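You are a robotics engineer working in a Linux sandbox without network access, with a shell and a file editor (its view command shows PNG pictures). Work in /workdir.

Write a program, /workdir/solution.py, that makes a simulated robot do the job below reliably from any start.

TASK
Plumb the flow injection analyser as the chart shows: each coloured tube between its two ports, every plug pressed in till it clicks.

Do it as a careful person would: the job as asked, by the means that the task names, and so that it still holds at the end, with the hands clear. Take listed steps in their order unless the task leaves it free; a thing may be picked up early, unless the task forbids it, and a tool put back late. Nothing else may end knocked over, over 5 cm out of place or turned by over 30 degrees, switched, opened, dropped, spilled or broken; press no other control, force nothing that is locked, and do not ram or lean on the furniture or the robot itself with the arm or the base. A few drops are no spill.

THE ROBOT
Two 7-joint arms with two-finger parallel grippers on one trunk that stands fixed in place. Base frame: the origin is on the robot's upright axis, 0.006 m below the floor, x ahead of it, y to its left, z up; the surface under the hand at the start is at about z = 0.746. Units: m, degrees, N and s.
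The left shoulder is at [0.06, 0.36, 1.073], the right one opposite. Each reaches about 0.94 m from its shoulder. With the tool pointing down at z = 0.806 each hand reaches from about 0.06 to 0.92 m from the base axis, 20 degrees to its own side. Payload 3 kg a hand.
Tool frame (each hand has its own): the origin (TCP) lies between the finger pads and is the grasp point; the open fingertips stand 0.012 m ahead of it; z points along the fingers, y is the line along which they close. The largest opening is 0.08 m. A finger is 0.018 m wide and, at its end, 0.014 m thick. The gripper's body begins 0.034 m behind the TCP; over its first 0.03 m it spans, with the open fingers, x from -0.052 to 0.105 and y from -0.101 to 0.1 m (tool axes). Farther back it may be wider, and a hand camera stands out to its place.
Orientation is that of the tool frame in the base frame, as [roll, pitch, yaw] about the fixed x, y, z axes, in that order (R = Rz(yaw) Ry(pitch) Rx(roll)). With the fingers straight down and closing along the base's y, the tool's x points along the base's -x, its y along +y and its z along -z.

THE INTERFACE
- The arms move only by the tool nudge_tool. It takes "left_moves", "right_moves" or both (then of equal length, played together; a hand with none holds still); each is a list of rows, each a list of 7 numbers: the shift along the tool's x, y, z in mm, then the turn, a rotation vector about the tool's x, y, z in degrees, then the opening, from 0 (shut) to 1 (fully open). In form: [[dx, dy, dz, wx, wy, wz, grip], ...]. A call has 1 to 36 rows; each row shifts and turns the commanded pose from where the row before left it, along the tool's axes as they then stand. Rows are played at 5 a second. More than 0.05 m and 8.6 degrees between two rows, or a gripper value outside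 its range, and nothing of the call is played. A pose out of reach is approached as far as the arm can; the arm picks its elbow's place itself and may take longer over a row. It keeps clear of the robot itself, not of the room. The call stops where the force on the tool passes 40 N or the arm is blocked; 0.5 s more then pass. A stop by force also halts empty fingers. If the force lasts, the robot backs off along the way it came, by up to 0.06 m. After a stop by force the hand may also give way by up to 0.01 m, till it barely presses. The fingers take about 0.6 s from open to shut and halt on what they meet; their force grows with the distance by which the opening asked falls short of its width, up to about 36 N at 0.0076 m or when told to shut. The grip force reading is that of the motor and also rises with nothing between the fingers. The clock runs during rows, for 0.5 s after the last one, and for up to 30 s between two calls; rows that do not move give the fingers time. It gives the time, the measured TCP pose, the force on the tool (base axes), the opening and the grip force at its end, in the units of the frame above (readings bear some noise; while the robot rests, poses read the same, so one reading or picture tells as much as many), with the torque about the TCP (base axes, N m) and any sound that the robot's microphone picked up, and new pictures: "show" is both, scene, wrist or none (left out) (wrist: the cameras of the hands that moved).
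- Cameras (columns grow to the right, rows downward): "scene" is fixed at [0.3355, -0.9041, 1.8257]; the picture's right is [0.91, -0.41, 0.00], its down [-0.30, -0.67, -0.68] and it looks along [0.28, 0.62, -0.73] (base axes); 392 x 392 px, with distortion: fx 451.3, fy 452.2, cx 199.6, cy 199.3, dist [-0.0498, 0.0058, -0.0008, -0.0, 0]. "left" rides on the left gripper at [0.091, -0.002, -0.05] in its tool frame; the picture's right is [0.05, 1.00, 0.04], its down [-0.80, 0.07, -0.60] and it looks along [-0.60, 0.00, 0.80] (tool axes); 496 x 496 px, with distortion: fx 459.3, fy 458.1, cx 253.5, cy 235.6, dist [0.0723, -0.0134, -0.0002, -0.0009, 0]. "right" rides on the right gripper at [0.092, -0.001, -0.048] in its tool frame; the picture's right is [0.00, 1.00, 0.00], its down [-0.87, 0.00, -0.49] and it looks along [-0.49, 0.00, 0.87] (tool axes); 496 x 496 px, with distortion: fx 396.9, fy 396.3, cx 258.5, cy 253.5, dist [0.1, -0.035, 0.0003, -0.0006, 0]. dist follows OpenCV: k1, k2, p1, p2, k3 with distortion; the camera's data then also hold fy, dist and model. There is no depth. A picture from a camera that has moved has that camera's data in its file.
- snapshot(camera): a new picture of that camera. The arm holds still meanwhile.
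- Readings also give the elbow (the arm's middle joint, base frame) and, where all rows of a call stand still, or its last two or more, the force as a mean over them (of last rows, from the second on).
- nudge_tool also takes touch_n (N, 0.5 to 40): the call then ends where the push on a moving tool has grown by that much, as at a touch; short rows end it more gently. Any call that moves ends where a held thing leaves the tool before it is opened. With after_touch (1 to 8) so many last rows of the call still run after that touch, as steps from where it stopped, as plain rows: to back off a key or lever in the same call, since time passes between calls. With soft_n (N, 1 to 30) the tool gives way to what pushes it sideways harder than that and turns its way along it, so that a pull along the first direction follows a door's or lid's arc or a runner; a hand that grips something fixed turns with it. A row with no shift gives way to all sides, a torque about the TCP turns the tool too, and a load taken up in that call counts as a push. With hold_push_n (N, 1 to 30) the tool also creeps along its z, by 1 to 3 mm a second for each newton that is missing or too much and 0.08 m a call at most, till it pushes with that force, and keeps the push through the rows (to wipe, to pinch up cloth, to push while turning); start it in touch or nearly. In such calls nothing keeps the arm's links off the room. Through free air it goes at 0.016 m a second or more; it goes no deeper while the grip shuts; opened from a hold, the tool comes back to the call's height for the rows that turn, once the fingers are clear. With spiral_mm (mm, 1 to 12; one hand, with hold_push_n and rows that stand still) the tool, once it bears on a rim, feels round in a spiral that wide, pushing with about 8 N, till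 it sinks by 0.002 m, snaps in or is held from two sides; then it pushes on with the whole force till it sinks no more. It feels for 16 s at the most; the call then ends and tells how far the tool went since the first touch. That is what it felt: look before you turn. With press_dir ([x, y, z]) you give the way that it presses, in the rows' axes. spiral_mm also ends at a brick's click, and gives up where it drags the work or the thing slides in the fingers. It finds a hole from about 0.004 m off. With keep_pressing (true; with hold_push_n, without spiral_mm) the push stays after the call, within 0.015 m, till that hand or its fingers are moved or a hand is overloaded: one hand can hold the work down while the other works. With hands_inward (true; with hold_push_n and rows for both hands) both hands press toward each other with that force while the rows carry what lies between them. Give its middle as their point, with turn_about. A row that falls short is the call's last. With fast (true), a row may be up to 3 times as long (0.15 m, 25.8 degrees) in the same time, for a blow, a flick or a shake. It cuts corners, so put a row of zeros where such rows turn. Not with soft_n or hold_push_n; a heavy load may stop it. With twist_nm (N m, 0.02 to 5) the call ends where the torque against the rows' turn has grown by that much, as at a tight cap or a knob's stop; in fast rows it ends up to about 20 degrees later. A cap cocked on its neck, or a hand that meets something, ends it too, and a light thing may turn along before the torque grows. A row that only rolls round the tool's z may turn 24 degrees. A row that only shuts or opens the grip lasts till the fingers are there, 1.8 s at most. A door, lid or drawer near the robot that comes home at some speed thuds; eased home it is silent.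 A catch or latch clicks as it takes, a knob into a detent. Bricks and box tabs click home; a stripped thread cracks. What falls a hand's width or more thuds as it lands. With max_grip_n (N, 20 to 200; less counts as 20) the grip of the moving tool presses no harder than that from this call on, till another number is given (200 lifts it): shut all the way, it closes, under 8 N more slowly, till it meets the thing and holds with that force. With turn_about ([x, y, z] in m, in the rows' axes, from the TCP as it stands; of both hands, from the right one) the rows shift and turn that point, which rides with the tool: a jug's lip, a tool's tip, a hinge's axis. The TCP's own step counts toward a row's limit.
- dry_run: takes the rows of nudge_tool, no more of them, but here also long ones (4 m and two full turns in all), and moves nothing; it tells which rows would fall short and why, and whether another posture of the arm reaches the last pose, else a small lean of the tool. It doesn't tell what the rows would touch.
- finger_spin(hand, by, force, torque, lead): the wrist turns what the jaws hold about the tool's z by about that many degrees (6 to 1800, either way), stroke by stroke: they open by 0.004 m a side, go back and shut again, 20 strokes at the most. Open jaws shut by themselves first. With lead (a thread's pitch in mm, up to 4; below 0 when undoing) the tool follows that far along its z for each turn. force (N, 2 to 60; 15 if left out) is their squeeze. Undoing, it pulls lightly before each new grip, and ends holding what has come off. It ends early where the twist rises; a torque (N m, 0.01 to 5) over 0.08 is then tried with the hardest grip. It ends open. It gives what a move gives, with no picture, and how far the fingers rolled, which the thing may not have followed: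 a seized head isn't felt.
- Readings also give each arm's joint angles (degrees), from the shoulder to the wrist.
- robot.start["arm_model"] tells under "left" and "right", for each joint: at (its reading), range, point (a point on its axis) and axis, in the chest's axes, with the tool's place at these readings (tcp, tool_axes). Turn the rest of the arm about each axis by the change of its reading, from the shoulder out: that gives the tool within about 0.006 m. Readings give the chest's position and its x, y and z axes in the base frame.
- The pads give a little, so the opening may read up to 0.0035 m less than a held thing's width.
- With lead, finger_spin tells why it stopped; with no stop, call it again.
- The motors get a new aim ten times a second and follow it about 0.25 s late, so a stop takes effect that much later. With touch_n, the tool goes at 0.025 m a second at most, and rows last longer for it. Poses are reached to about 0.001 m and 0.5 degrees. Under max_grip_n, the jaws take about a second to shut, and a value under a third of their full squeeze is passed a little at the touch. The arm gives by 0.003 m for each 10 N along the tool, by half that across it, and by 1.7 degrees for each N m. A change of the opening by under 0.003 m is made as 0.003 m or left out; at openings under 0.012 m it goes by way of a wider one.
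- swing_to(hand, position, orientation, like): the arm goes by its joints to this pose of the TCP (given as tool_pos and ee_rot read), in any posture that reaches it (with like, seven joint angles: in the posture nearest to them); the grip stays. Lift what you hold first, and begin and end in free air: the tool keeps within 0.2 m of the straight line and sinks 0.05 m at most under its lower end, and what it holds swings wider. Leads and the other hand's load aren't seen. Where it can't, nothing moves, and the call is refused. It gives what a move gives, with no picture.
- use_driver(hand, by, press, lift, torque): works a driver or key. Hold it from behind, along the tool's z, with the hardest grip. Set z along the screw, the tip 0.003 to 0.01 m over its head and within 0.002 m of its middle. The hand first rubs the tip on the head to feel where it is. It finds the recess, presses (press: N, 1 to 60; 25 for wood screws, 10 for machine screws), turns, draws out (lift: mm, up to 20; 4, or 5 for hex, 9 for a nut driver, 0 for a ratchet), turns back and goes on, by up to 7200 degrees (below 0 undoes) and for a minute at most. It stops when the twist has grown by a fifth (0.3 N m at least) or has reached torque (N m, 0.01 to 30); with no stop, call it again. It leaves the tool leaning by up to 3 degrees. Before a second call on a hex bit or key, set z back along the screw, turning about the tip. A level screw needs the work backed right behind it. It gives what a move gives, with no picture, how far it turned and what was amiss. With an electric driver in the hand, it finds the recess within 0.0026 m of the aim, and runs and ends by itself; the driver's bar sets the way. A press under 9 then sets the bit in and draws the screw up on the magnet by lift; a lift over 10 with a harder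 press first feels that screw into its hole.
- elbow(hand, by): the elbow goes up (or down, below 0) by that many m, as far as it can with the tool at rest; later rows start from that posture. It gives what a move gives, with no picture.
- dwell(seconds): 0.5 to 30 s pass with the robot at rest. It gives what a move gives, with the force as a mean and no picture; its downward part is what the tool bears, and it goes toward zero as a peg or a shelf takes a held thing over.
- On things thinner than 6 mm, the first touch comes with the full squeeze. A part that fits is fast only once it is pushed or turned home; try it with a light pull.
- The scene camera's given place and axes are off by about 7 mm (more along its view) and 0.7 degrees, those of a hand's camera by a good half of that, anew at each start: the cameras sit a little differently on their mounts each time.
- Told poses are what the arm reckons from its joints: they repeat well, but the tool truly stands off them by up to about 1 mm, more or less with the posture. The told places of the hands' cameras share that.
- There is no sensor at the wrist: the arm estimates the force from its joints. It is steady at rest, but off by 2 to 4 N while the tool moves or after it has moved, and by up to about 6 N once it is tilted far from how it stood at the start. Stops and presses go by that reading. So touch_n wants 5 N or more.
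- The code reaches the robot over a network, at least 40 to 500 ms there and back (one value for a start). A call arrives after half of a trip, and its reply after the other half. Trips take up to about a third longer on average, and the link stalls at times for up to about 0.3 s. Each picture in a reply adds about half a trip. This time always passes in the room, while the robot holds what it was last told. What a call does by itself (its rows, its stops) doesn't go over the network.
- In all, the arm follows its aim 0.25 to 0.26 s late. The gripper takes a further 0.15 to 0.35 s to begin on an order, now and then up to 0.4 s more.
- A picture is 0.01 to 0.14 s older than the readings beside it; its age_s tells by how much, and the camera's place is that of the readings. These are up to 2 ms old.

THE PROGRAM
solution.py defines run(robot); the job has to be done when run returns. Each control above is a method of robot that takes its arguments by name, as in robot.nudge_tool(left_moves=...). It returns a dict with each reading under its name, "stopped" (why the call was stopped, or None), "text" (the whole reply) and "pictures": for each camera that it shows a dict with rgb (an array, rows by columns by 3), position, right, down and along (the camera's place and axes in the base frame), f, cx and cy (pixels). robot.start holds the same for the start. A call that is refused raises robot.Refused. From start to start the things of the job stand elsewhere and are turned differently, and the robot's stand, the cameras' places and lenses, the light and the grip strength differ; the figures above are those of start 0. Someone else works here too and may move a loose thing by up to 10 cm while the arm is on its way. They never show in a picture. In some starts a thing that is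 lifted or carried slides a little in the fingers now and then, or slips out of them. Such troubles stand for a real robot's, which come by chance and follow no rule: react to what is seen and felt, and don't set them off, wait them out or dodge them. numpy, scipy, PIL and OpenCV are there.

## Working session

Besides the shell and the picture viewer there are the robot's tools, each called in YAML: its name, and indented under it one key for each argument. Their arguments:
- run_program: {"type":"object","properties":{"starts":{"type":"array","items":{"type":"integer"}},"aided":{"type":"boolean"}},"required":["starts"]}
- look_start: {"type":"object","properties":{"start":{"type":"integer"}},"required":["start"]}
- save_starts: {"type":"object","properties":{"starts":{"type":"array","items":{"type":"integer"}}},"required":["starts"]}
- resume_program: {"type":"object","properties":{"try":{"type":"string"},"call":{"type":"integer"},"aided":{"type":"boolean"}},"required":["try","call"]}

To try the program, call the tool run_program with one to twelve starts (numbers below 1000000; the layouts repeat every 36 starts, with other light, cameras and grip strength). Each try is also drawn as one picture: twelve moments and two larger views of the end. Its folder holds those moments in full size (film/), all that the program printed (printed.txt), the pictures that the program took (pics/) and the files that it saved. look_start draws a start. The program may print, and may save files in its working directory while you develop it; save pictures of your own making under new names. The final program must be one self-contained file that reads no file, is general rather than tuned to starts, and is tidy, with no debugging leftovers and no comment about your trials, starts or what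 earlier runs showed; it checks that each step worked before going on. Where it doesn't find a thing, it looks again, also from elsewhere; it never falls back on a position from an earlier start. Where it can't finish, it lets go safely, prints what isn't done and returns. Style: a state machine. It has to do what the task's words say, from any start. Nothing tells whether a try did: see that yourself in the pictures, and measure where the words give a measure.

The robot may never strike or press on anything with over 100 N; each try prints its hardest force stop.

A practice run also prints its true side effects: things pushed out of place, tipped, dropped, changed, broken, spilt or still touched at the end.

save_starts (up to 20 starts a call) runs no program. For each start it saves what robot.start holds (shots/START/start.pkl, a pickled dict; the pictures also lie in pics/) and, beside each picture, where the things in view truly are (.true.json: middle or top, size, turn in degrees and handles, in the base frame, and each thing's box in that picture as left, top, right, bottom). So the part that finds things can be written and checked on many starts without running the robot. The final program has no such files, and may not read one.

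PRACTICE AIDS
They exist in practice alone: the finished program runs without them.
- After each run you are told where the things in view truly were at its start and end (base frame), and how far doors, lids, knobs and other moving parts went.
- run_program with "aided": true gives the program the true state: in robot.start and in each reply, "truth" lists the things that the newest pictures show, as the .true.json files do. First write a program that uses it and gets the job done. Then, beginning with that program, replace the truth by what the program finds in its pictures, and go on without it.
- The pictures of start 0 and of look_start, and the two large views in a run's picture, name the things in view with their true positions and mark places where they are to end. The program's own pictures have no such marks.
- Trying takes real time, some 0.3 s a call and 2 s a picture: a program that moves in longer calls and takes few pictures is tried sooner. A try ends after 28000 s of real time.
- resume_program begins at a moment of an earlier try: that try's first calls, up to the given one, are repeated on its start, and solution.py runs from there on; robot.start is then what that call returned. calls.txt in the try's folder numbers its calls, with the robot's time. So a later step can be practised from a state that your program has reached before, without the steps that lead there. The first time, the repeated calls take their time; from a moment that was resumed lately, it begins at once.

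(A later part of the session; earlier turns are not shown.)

run_program:
  starts: [623,634,652,676,708,715,737,763,795,842,884,933]

```text
start 623: the program ran to its end; ended at 1568 s after 929 calls; force stops 0; side effects: none; picture: runs/038_start623/film.png
truly, at the start (base frame, m): blue tube middle [0.683, -0.412, 0.752]; blue luer plug middle [0.747, -0.381, 0.756], turned -84.0 degrees; blue luer plug middle [0.752, -0.429, 0.756], turned -84.0 degrees; yellow tube middle [0.503, -0.307, 0.752]; yellow luer plug middle [0.572, -0.288, 0.756], turned -95.0 degrees; yellow luer plug middle [0.568, -0.336, 0.756], turned -95.0 degrees; red tube middle [0.743, 0.096, 0.752]; red luer plug middle [0.803, 0.134, 0.756], turned -77.0 degrees; red luer plug middle [0.814, 0.087, 0.756], turned -77.0 degrees; green tube middle [0.546, 0.173, 0.752]; green luer plug middle [0.615, 0.191, 0.756], turned -95.0 degrees; green luer plug middle [0.611, 0.143, 0.756], turned -95.0 degrees; orange tube middle [0.66, -0.495, 0.752]; orange luer plug middle [0.727, -0.469, 0.756], turned -89.0 degrees; orange luer plug middle [0.728, -0.517, 0.756], turned -89.0 degrees; purple tube middle [0.815, 0.141, 0.752]
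truly, at the end (base frame, m): blue tube middle [0.651, -0.01, 0.854]; blue luer plug middle [0.658, -0.03, 0.801], turned 45.0 degrees; blue luer plug middle [0.623, 0.025, 0.801], turned -166.0 degrees; yellow tube middle [0.587, -0.057, 0.824]; yellow luer plug middle [0.584, 0.0, 0.802], turned 39.0 degrees; yellow luer plug middle [0.619, -0.054, 0.801], turned 33.0 degrees; red tube middle [0.576, -0.084, 0.839]; red luer plug middle [0.653, -0.109, 0.802], turned -2.0 degrees; red luer plug middle [0.545, -0.024, 0.801], turned 143.0 degrees; green tube middle [0.643, -0.053, 0.841]; green luer plug middle [0.692, -0.084, 0.802], turned 153.0 degrees; green luer plug middle [0.58, -0.079, 0.802], turned 73.0 degrees; orange tube middle [0.665, -0.112, 0.845]; orange luer plug middle [0.614, -0.134, 0.801], turned 11.0 degrees; orange luer plug middle [0.727, -0.139, 0.801], turned 176.0 degrees; purple tube middle [0.747, -0.162, 0.836]
all tubes are plumbed

start 634: the program ran to its end; ended at 1884 s after 1050 calls; force stops 0; side effects: none; picture: runs/038_start634/film.png
truly, at the start (base frame, m): blue tube middle [0.801, -0.319, 0.735]; blue luer plug middle [0.845, -0.261, 0.739], turned -56.0 degrees; blue luer plug middle [0.871, -0.301, 0.739], turned -56.0 degrees; yellow tube middle [0.682, -0.292, 0.735]; yellow luer plug middle [0.736, -0.244, 0.739], turned -68.0 degrees; yellow luer plug middle [0.754, -0.289, 0.739], turned -68.0 degrees; red tube middle [0.854, 0.296, 0.735]; red luer plug middle [0.926, 0.292, 0.739], turned -113.0 degrees; red luer plug middle [0.907, 0.248, 0.739], turned -113.0 degrees; green tube middle [0.571, 0.219, 0.735]; green luer plug middle [0.623, 0.269, 0.739], turned -66.0 degrees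; green luer plug middle [0.643, 0.226, 0.739], turned -66.0 degrees; orange tube middle [0.751, -0.442, 0.735]; orange luer plug middle [0.805, -0.394, 0.739], turned -68.0 degrees; orange luer plug middle [0.823, -0.439, 0.739], turned -68.0 degrees; purple tube middle [0.856, 0.41, 0.735]
truly, at the end (base frame, m): blue tube middle [0.812, 0.066, 0.827]; blue luer plug middle [0.794, 0.117, 0.786], turned 127.0 degrees; blue luer plug middle [0.798, 0.05, 0.786], turned 62.0 degrees; yellow tube middle [0.782, 0.079, 0.825]; yellow luer plug middle [0.749, 0.046, 0.786], turned 139.0 degrees; yellow luer plug middle [0.745, 0.114, 0.786], turned 40.0 degrees; red tube middle [0.738, 0.049, 0.826]; red luer plug middle [0.697, 0.111, 0.787], turned -56.0 degrees; red luer plug middle [0.754, -0.021, 0.786], turned 125.0 degrees; green tube middle [0.753, 0.016, 0.832]; green luer plug middle [0.701, 0.043, 0.786], turned 140.0 degrees; green luer plug middle [0.803, -0.018, 0.787], turned -95.0 degrees; orange tube middle [0.743, -0.073, 0.807]; orange luer plug middle [0.807, -0.086, 0.787], turned 176.0 degrees; orange luer plug middle [0.706, -0.025, 0.786], turned 176.0 degrees; purple tube middle [0.762, -0.127, 0.81]
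green, draw_back: the plug doesn't go in
purple, pick: stopped in row 9 (left hand): the held thing left the tool; the commanded pose is now the measured one
black, pick: stopped in row 6 (left hand): the held thing left the tool; the commanded pose is now the measured one
all tubes are plumbed

start 652: the program ran to its end; ended at 1599 s after 881 calls; force stops 0; side effects: none; picture: runs/038_start652/film.png
truly, at the start (base frame, m): blue tube middle [0.731, -0.354, 0.734]; blue luer plug middle [0.801, -0.339, 0.738], turned -97.0 degrees; blue luer plug middle [0.795, -0.387, 0.738], turned -97.0 degrees; yellow tube middle [0.523, -0.269, 0.734]; yellow luer plug middle [0.584, -0.232, 0.738], turned -78.0 degrees; yellow luer plug middle [0.594, -0.279, 0.738], turned -78.0 degrees; red tube middle [0.66, 0.154, 0.734]; red luer plug middle [0.724, 0.184, 0.738], turned -84.0 degrees; red luer plug middle [0.729, 0.137, 0.738], turned -84.0 degrees; green tube middle [0.549, 0.215, 0.734]; green luer plug middle [0.618, 0.198, 0.738], turned -123.0 degrees; green luer plug middle [0.592, 0.158, 0.738], turned -124.0 degrees; orange tube middle [0.687, -0.499, 0.734]; orange luer plug middle [0.73, -0.442, 0.738], turned -57.0 degrees; orange luer plug middle [0.756, -0.482, 0.738], turned -57.0 degrees; purple tube middle [0.68, 0.293, 0.735]
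truly, at the end (base frame, m): blue tube middle [0.79, 0.004, 0.823]; blue luer plug middle [0.764, 0.024, 0.783], turned 89.0 degrees; blue luer plug middle [0.769, -0.041, 0.784], turned 74.0 degrees; yellow tube middle [0.755, -0.011, 0.819]; yellow luer plug middle [0.722, -0.044, 0.783], turned 165.0 degrees; yellow luer plug middle [0.718, 0.021, 0.783], turned 42.0 degrees; red tube middle [0.725, -0.036, 0.817]; red luer plug middle [0.727, -0.108, 0.783], turned 150.0 degrees; red luer plug middle [0.672, 0.017, 0.783], turned 24.0 degrees; green tube middle [0.736, -0.051, 0.828]; green luer plug middle [0.676, -0.047, 0.783], turned -46.0 degrees; green luer plug middle [0.773, -0.105, 0.783], turned 143.0 degrees; orange tube middle [0.748, -0.124, 0.824]; orange luer plug middle [0.777, -0.17, 0.783], turned 124.0 degrees; orange luer plug middle [0.681, -0.112, 0.783], turned -14.0 degrees; purple tube middle [0.756, -0.223, 0.812]
all tubes are plumbed

start 676: the program ran to its end; ended at 1434 s after 962 calls; force stops 0; side effects: none; picture: runs/038_start676/film.png
truly, at the start (base frame, m): blue tube middle [0.651, -0.397, 0.74]; blue luer plug middle [0.724, -0.394, 0.744], turned -107.0 degrees; blue luer plug middle [0.709, -0.44, 0.744], turned -107.0 degrees; yellow tube middle [0.422, -0.341, 0.74]; yellow luer plug middle [0.494, -0.34, 0.744], turned -109.0 degrees; yellow luer plug middle [0.478, -0.386, 0.744], turned -109.0 degrees; red tube middle [0.729, 0.16, 0.74]; red luer plug middle [0.8, 0.148, 0.744], turned -119.0 degrees; red luer plug middle [0.776, 0.106, 0.744], turned -119.0 degrees; green tube middle [0.446, 0.03, 0.74]; green luer plug middle [0.516, 0.045, 0.744], turned -97.0 degrees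; green luer plug middle [0.51, -0.002, 0.744], turned -97.0 degrees; orange tube middle [0.534, -0.529, 0.74]; orange luer plug middle [0.577, -0.471, 0.744], turned -57.0 degrees; orange luer plug middle [0.604, -0.512, 0.744], turned -57.0 degrees; purple tube middle [0.832, 0.124, 0.74]
truly, at the end (base frame, m): blue tube middle [0.738, -0.028, 0.819]; blue luer plug middle [0.704, -0.058, 0.791], turned 171.0 degrees; blue luer plug middle [0.703, 0.01, 0.791], turned 19.0 degrees; yellow tube middle [0.69, -0.026, 0.816]; yellow luer plug middle [0.655, -0.059, 0.792], turned 170.0 degrees; yellow luer plug middle [0.654, 0.009, 0.791], turned 38.0 degrees; red tube middle [0.624, -0.065, 0.815]; red luer plug middle [0.606, 0.008, 0.791], turned 34.0 degrees; red luer plug middle [0.656, -0.127, 0.791], turned 151.0 degrees; green tube middle [0.676, -0.071, 0.825]; green luer plug middle [0.705, -0.126, 0.791], turned 163.0 degrees; green luer plug middle [0.607, -0.06, 0.791], turned 27.0 degrees; orange tube middle [0.675, -0.148, 0.818]; orange luer plug middle [0.706, -0.194, 0.791], turned 133.0 degrees; orange luer plug middle [0.608, -0.128, 0.791], turned -63.0 degrees; purple tube middle [0.703, -0.221, 0.815]
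green, hand_over: the plug has turned in the fingers
all tubes are plumbed

start 708: the program ran to its end; ended at 1475 s after 950 calls; force stops 0; side effects: none; picture: runs/038_start708/film.png
truly, at the start (base frame, m): blue tube middle [0.692, -0.394, 0.746]; blue luer plug middle [0.736, -0.336, 0.75], turned -57.0 degrees; blue luer plug middle [0.763, -0.376, 0.75], turned -57.0 degrees; yellow tube middle [0.526, -0.349, 0.748]; yellow luer plug middle [0.571, -0.293, 0.75], turned -59.0 degrees; yellow luer plug middle [0.597, -0.333, 0.75], turned -59.0 degrees; red tube middle [0.634, 0.206, 0.746]; red luer plug middle [0.702, 0.23, 0.75], turned -90.0 degrees; red luer plug middle [0.702, 0.182, 0.75], turned -90.0 degrees; green tube middle [0.433, 0.2, 0.746]; green luer plug middle [0.5, 0.229, 0.75], turned -87.0 degrees; green luer plug middle [0.503, 0.181, 0.75], turned -87.0 degrees; orange tube middle [0.557, -0.392, 0.746]; orange luer plug middle [0.626, -0.41, 0.75], turned -124.0 degrees; orange luer plug middle [0.6, -0.45, 0.75], turned -124.0 degrees; purple tube middle [0.68, 0.317, 0.746]
truly, at the end (base frame, m): blue tube middle [0.742, 0.03, 0.829]; blue luer plug middle [0.701, 0.004, 0.799], turned 143.0 degrees; blue luer plug middle [0.719, 0.071, 0.798], turned -88.0 degrees; yellow tube middle [0.666, 0.074, 0.837]; yellow luer plug middle [0.671, 0.083, 0.799], turned 142.0 degrees; yellow luer plug middle [0.654, 0.017, 0.8], turned 53.0 degrees; red tube middle [0.655, 0.026, 0.827]; red luer plug middle [0.636, -0.05, 0.799], turned 152.0 degrees; red luer plug middle [0.624, 0.096, 0.798], turned 19.0 degrees; green tube middle [0.657, 0.004, 0.842]; green luer plug middle [0.606, 0.03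, 0.799], turned -69.0 degrees; green luer plug middle [0.683, -0.063, 0.799], turned 148.0 degrees; orange tube middle [0.608, -0.104, 0.848]; orange luer plug middle [0.588, -0.038, 0.8], turned 55.0 degrees; orange luer plug middle [0.665, -0.13, 0.8], turned 35.0 degrees; purple tube middle [0.654, -0.137, 0.846]
all tubes are plumbed

start 715: the program ran to its end; ended at 1399 s after 955 calls; force stops 0; side effects: none; picture: runs/038_start715/film.png
truly, at the start (base frame, m): blue tube middle [0.652, -0.197, 0.739]; blue luer plug middle [0.711, -0.155, 0.743], turned -74.0 degrees; blue luer plug middle [0.724, -0.201, 0.743], turned -74.0 degrees; yellow tube middle [0.54, -0.086, 0.739]; yellow luer plug middle [0.612, -0.089, 0.743], turned -112.0 degrees; yellow luer plug middle [0.594, -0.134, 0.743], turned -112.0 degrees; red tube middle [0.849, 0.411, 0.739]; red luer plug middle [0.921, 0.405, 0.743], turned -114.0 degrees; red luer plug middle [0.902, 0.361, 0.743], turned -114.0 degrees; green tube middle [0.608, 0.443, 0.739]; green luer plug middle [0.68, 0.453, 0.743], turned -101.0 degrees; green luer plug middle [0.67, 0.406, 0.743], turned -101.0 degrees; orange tube middle [0.441, -0.187, 0.739]; orange luer plug middle [0.513, -0.192, 0.743], turned -114.0 degrees; orange luer plug middle [0.493, -0.236, 0.743], turned -114.0 degrees; purple tube middle [0.717, 0.55, 0.739]
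truly, at the end (base frame, m): blue tube middle [0.736, 0.177, 0.837]; blue luer plug middle [0.745, 0.226, 0.791], turned 49.0 degrees; blue luer plug middle [0.69, 0.184, 0.791], turned -150.0 degrees; yellow tube middle [0.705, 0.217, 0.832]; yellow luer plug middle [0.715, 0.265, 0.791], turned 52.0 degrees; yellow luer plug middle [0.66, 0.223, 0.791], turned -154.0 degrees; red tube middle [0.66, 0.228, 0.833]; red luer plug middle [0.685, 0.304, 0.791], turned -33.0 degrees; red luer plug middle [0.605, 0.182, 0.792], turned -135.0 degrees; green tube middle [0.66, 0.205, 0.832]; green luer plug middle [0.635, 0.142, 0.791], turned -129.0 degrees; green luer plug middle [0.63, 0.262, 0.792], turned 64.0 degrees; orange tube middle [0.603, 0.154, 0.832]; orange luer plug middle [0.575, 0.221, 0.791], turned 35.0 degrees; orange luer plug middle [0.58, 0.1, 0.792], turned -95.0 degrees; purple tube middle [0.499, 0.1, 0.819]
all tubes are plumbed

start 737: the program ran to its end; ended at 1560 s after 1040 calls; force stops 0; side effects: none; picture: runs/038_start737/film.png
truly, at the start (base frame, m): blue tube middle [0.657, -0.186, 0.751]; blue luer plug middle [0.726, -0.163, 0.755], turned -91.0 degrees; blue luer plug middle [0.725, -0.211, 0.755], turned -91.0 degrees; yellow tube middle [0.498, -0.094, 0.751]; yellow luer plug middle [0.57, -0.091, 0.755], turned -107.0 degrees; yellow luer plug middle [0.556, -0.137, 0.755], turned -107.0 degrees; red tube middle [0.788, 0.383, 0.751]; red luer plug middle [0.859, 0.373, 0.755], turned -117.0 degrees; red luer plug middle [0.837, 0.331, 0.755], turned -117.0 degrees; green tube middle [0.481, 0.324, 0.751]; green luer plug middle [0.529, 0.377, 0.755], turned -62.0 degrees; green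 luer plug middle [0.552, 0.335, 0.755], turned -62.0 degrees; orange tube middle [0.456, -0.233, 0.751]; orange luer plug middle [0.507, -0.183, 0.755], turned -65.0 degrees; orange luer plug middle [0.527, -0.227, 0.755], turned -65.0 degrees; purple tube middle [0.801, 0.46, 0.751]
truly, at the end (base frame, m): blue tube middle [0.745, 0.215, 0.839]; blue luer plug middle [0.747, 0.185, 0.801], turned 54.0 degrees; blue luer plug middle [0.75, 0.252, 0.802], turned -159.0 degrees; yellow tube middle [0.734, 0.216, 0.842]; yellow luer plug middle [0.699, 0.187, 0.802], turned 126.0 degrees; yellow luer plug middle [0.702, 0.254, 0.801], turned 38.0 degrees; red tube middle [0.679, 0.183, 0.835]; red luer plug middle [0.695, 0.12, 0.801], turned 95.0 degrees; red luer plug middle [0.654, 0.257, 0.801], turned -175.0 degrees; green tube middle [0.685, 0.13, 0.829]; green luer plug middle [0.651, 0.19, 0.802], turned 95.0 degrees; green luer plug middle [0.743, 0.118, 0.801], turned 52.0 degrees; orange tube middle [0.678, 0.056, 0.834]; orange luer plug middle [0.648, 0.122, 0.802], turned 80.0 degrees; orange luer plug middle [0.74, 0.051, 0.804], turned 7.0 degrees; purple tube middle [0.691, -0.003, 0.833]
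blue, bring_first: stopped in row 3 (left hand): the held thing left the tool; the commanded pose is now the measured one
purple, line_up: stopped in row 1 (left hand): the held thing left the tool; the commanded pose is now the measured one
black, catch: the hanging plug has swung away
all tubes are plumbed

start 763: the program ran to its end; ended at 1651 s after 909 calls; force stops 0; side effects: none; picture: runs/038_start763/film.png
truly, at the start (base frame, m): blue tube middle [0.685, -0.273, 0.746]; blue luer plug middle [0.741, -0.289, 0.75], turned -105.0 degrees; blue luer plug middle [0.729, -0.335, 0.75], turned -105.0 degrees; yellow tube middle [0.586, -0.238, 0.746]; yellow luer plug middle [0.656, -0.221, 0.75], turned -96.0 degrees; yellow luer plug middle [0.651, -0.269, 0.75], turned -96.0 degrees; red tube middle [0.74, 0.288, 0.746]; red luer plug middle [0.807, 0.315, 0.75], turned -88.0 degrees; red luer plug middle [0.809, 0.267, 0.75], turned -88.0 degrees; green tube middle [0.592, 0.281, 0.752]; green luer plug middle [0.661, 0.299, 0.75], turned -96.0 degrees; green luer plug middle [0.656, 0.252, 0.75], turned -96.0 degrees; orange tube middle [0.575, -0.322, 0.746]; orange luer plug middle [0.647, -0.322, 0.75], turned -110.0 degrees; orange luer plug middle [0.63, -0.367, 0.75], turned -110.0 degrees; purple tube middle [0.743, 0.363, 0.746]
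truly, at the end (base frame, m): blue tube middle [0.712, 0.114, 0.847]; blue luer plug middle [0.694, 0.091, 0.796], turned 110.0 degrees; blue luer plug middle [0.672, 0.155, 0.796], turned 43.0 degrees; yellow tube middle [0.616, 0.075, 0.812]; yellow luer plug middle [0.627, 0.139, 0.797], turned 34.0 degrees; yellow luer plug middle [0.649, 0.076, 0.797], turned 31.0 degrees; red tube middle [0.635, 0.084, 0.834]; red luer plug middle [0.582, 0.124, 0.797], turned -71.0 degrees; red luer plug middle [0.67, 0.013, 0.797], turned 152.0 degrees; green tube middle [0.673, 0.066, 0.843]; green luer plug middle [0.716, 0.028, 0.797], turned 130.0 degrees; green luer plug middle [0.603, 0.06, 0.796], turned 77.0 degrees; orange tube middle [0.677, -0.05, 0.84]; orange luer plug middle [0.625, -0.004, 0.796], turned 89.0 degrees; orange luer plug middle [0.738, -0.036, 0.797], turned 33.0 degrees; purple tube middle [0.736, -0.049, 0.837]
all tubes are plumbed

start 795: the program ran to its end; ended at 1731 s after 905 calls; force stops 0; side effects: none; picture: runs/038_start795/film.png
truly, at the start (base frame, m): blue tube middle [0.648, -0.345, 0.738]; blue luer plug middle [0.719, -0.338, 0.741], turned -105.0 degrees; blue luer plug middle [0.707, -0.385, 0.741], turned -105.0 degrees; yellow tube middle [0.437, -0.234, 0.738]; yellow luer plug middle [0.48, -0.177, 0.741], turned -57.0 degrees; yellow luer plug middle [0.506, -0.217, 0.741], turned -57.0 degrees; red tube middle [0.747, 0.168, 0.738]; red luer plug middle [0.809, 0.203, 0.741], turned -80.0 degrees; red luer plug middle [0.817, 0.155, 0.741], turned -80.0 degrees; green tube middle [0.545, 0.19, 0.738]; green luer plug middle [0.6, 0.236, 0.741], turned -69.0 degrees; green luer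 plug middle [0.617, 0.192, 0.741], turned -69.0 degrees; orange tube middle [0.494, -0.313, 0.738]; orange luer plug middle [0.565, -0.311, 0.741], turned -108.0 degrees; orange luer plug middle [0.55, -0.356, 0.741], turned -108.0 degrees; purple tube middle [0.75, 0.312, 0.738]
truly, at the end (base frame, m): blue tube middle [0.777, 0.013, 0.814]; blue luer plug middle [0.744, -0.024, 0.787], turned 155.0 degrees; blue luer plug middle [0.737, 0.041, 0.787], turned 66.0 degrees; yellow tube middle [0.723, 0.003, 0.835]; yellow luer plug middle [0.69, 0.035, 0.787], turned 35.0 degrees; yellow luer plug middle [0.698, -0.03, 0.787], turned -54.0 degrees; red tube middle [0.683, -0.034, 0.805]; red luer plug middle [0.705, -0.094, 0.787], turned 155.0 degrees; red luer plug middle [0.644, 0.03, 0.788], turned -99.0 degrees; green tube middle [0.721, -0.04, 0.826]; green luer plug middle [0.751, -0.089, 0.787], turned 138.0 degrees; green luer plug middle [0.651, -0.035, 0.787], turned 50.0 degrees; orange tube middle [0.727, -0.106, 0.823]; orange luer plug middle [0.758, -0.154, 0.787], turned 115.0 degrees; orange luer plug middle [0.659, -0.1, 0.787], turned 9.0 degrees; purple tube middle [0.765, -0.181, 0.811]
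all tubes are plumbed

start 842: the program ran to its end; ended at 1457 s after 905 calls; force stops 0; side effects: none; picture: runs/038_start842/film.png
truly, at the start (base frame, m): blue tube middle [0.705, -0.342, 0.739]; blue luer plug middle [0.778, -0.341, 0.743], turned -109.0 degrees; blue luer plug middle [0.762, -0.386, 0.743], turned -109.0 degrees; yellow tube middle [0.559, -0.312, 0.739]; yellow luer plug middle [0.626, -0.286, 0.743], turned -88.0 degrees; yellow luer plug middle [0.628, -0.334, 0.743], turned -88.0 degrees; red tube middle [0.75, 0.178, 0.739]; red luer plug middle [0.822, 0.178, 0.743], turned -109.0 degrees; red luer plug middle [0.806, 0.133, 0.743], turned -109.0 degrees; green tube middle [0.481, 0.154, 0.739]; green luer plug middle [0.548, 0.181, 0.743], turned -87.0 degrees; green luer plug middle [0.55, 0.133, 0.743], turned -87.0 degrees; orange tube middle [0.711, -0.485, 0.739]; orange luer plug middle [0.775, -0.453, 0.743], turned -84.0 degrees; orange luer plug middle [0.781, -0.501, 0.743], turned -84.0 degrees; purple tube middle [0.63, 0.353, 0.739]
truly, at the end (base frame, m): blue tube middle [0.632, 0.009, 0.813]; blue luer plug middle [0.636, 0.071, 0.791], turned 27.0 degrees; blue luer plug middle [0.65, 0.004, 0.791], turned 33.0 degrees; yellow tube middle [0.631, 0.031, 0.821]; yellow luer plug middle [0.602, -0.006, 0.791], turned 165.0 degrees; yellow luer plug middle [0.589, 0.061, 0.79], turned 37.0 degrees; red tube middle [0.563, -0.023, 0.815]; red luer plug middle [0.541, 0.051, 0.791], turned 97.0 degrees; red luer plug middle [0.616, -0.073, 0.79], turned 72.0 degrees; green tube middle [0.627, -0.014, 0.824]; green luer plug middle [0.664, -0.063, 0.792], turned 133.0 degrees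; green luer plug middle [0.555, -0.016, 0.792], turned 44.0 degrees; orange tube middle [0.607, -0.118, 0.824]; orange luer plug middle [0.568, -0.083, 0.791], turned 12.0 degrees; orange luer plug middle [0.678, -0.13, 0.791], turned 158.0 degrees; purple tube middle [0.674, -0.144, 0.839]
all tubes are plumbed

start 884: the program ran to its end; ended at 1522 s after 899 calls; force stops 0; side effects: none; picture: runs/038_start884/film.png
truly, at the start (base frame, m): blue tube middle [0.759, -0.408, 0.751]; blue luer plug middle [0.827, -0.384, 0.754], turned -90.0 degrees; blue luer plug middle [0.828, -0.432, 0.754], turned -90.0 degrees; yellow tube middle [0.565, -0.372, 0.751]; yellow luer plug middle [0.635, -0.389, 0.754], turned -123.0 degrees; yellow luer plug middle [0.609, -0.429, 0.754], turned -123.0 degrees; red tube middle [0.767, 0.123, 0.751]; red luer plug middle [0.838, 0.136, 0.754], turned -99.0 degrees; red luer plug middle [0.831, 0.089, 0.754], turned -99.0 degrees; green tube middle [0.563, 0.093, 0.751]; green luer plug middle [0.606, 0.151, 0.754], turned -57.0 degrees; green luer plug middle [0.633, 0.11, 0.754], turned -57.0 degrees; orange tube middle [0.573, -0.566, 0.751]; orange luer plug middle [0.626, -0.517, 0.754], turned -67.0 degrees; orange luer plug middle [0.644, -0.562, 0.754], turned -67.0 degrees; purple tube middle [0.722, 0.302, 0.751]
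truly, at the end (base frame, m): blue tube middle [0.795, -0.028, 0.833]; blue luer plug middle [0.76, -0.064, 0.801], turned 120.0 degrees; blue luer plug middle [0.759, 0.004, 0.801], turned -16.0 degrees; yellow tube middle [0.747, -0.032, 0.827]; yellow luer plug middle [0.712, -0.064, 0.801], turned 161.0 degrees; yellow luer plug middle [0.711, 0.003, 0.801], turned 40.0 degrees; red tube middle [0.686, -0.056, 0.835]; red luer plug middle [0.713, -0.131, 0.802], turned 32.0 degrees; red luer plug middle [0.663, 0.002, 0.801], turned 74.0 degrees; green tube middle [0.733, -0.074, 0.835]; green luer plug middle [0.761, -0.131, 0.801], turned 163.0 degrees; green luer plug middle [0.664, -0.065, 0.802], turned 58.0 degrees; orange tube middle [0.711, -0.159, 0.824]; orange luer plug middle [0.762, -0.199, 0.801], turned -131.0 degrees; orange luer plug middle [0.665, -0.132, 0.802], turned 150.0 degrees; purple tube middle [0.761, -0.212, 0.848]
all tubes are plumbed

start 933: the program ran to its end; ended at 1525 s after 1028 calls; force stops 0; side effects: none; picture: runs/038_start933/film.png
truly, at the start (base frame, m): blue tube middle [0.822, -0.221, 0.734]; blue luer plug middle [0.881, -0.202, 0.738], turned -73.0 degrees; blue luer plug middle [0.896, -0.248, 0.738], turned -73.0 degrees; yellow tube middle [0.496, -0.232, 0.734]; yellow luer plug middle [0.539, -0.174, 0.738], turned -56.0 degrees; yellow luer plug middle [0.565, -0.214, 0.738], turned -56.0 degrees; red tube middle [0.785, 0.299, 0.734]; red luer plug middle [0.843, 0.34, 0.738], turned -74.0 degrees; red luer plug middle [0.856, 0.294, 0.738], turned -74.0 degrees; green tube middle [0.507, 0.305, 0.734]; green luer plug middle [0.579, 0.312, 0.738], turned -104.0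 degrees; green luer plug middle [0.567, 0.265, 0.738], turned -104.0 degrees; orange tube middle [0.725, -0.235, 0.734]; orange luer plug middle [0.793, -0.21, 0.738], turned -88.0 degrees; orange luer plug middle [0.793, -0.253, 0.738], turned -85.0 degrees; purple tube middle [0.664, 0.307, 0.734]
truly, at the end (base frame, m): blue tube middle [0.747, 0.139, 0.815]; blue luer plug middle [0.718, 0.11, 0.787], turned -137.0 degrees; blue luer plug middle [0.716, 0.18, 0.787], turned -3.0 degrees; yellow tube middle [0.702, 0.144, 0.821]; yellow luer plug middle [0.668, 0.109, 0.787], turned 177.0 degrees; yellow luer plug middle [0.666, 0.179, 0.788], turned 39.0 degrees; red tube middle [0.636, 0.097, 0.824]; red luer plug middle [0.616, 0.177, 0.788], turned 11.0 degrees; red luer plug middle [0.67, 0.039, 0.787], turned 113.0 degrees; green tube middle [0.689, 0.096, 0.823]; green luer plug middle [0.72, 0.04, 0.787], turned 146.0 degrees; green luer plug middle [0.618, 0.107, 0.787], turned 37.0 degrees; orange tube middle [0.667, 0.005, 0.846]; orange luer plug middle [0.62, 0.038, 0.787], turned 72.0 degrees; orange luer plug middle [0.722, -0.029, 0.787], turned 30.0 degrees; purple tube middle [0.701, -0.059, 0.798]
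red, catch: the hanging plug has swung away
green, hand_over: no straight way
purple, pick: the tube isn't where it seemed to lie
purple, hand_over: the plug has turned in the fingers
purple, hand_over: the plug has turned in the fingers
black, pick: the tube can't be reached
black, pick: the tube isn't where it seemed to lie
all tubes are plumbed
```

```bash
cd /workdir; cat fin2.py; python fin2.py '038_start*'; ls runs/038_start737 ; ls runs/038_start737/pics | tail -8; head -5 runs/038_start737/calls.txt
```

```text
# fin2.py glob : per sheet 4 starts x 3 end views
import sys,glob,os,cv2,numpy as np
n=lambda f:int(os.path.basename(f).split('_')[0])
rs=sorted(glob.glob('runs/'+sys.argv[1]),key=lambda s:int(s.split('start')[1]))
for k in range(0,len(rs),4):
    cols=[]
    for r in rs[k:k+4]:
        fs=sorted(glob.glob(r+'/pics/*.png'),key=n)[-3:]
        ims=[cv2.imread(f)[20:460] .copy() for f in fs]
        cv2.putText(ims[0],r[5:],(5,20),0,.7,(255,255,255),2)
        cols.append(np.vstack(ims))
    cv2.imwrite(f'v/e{k//4}.png',np.hstack(cols))
calls.txt
film
film.png
pics
printed.txt
solution.py
993_left.json
993_left.png
995_left.json
995_left.png
997_left.json
997_left.png
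999_left.json
999_left.png
1 2.4 s nudge_tool
2 2.5 s snapshot
3 2.5 s snapshot
4 5.5 s nudge_tool
5 6.7 s swing_to
```

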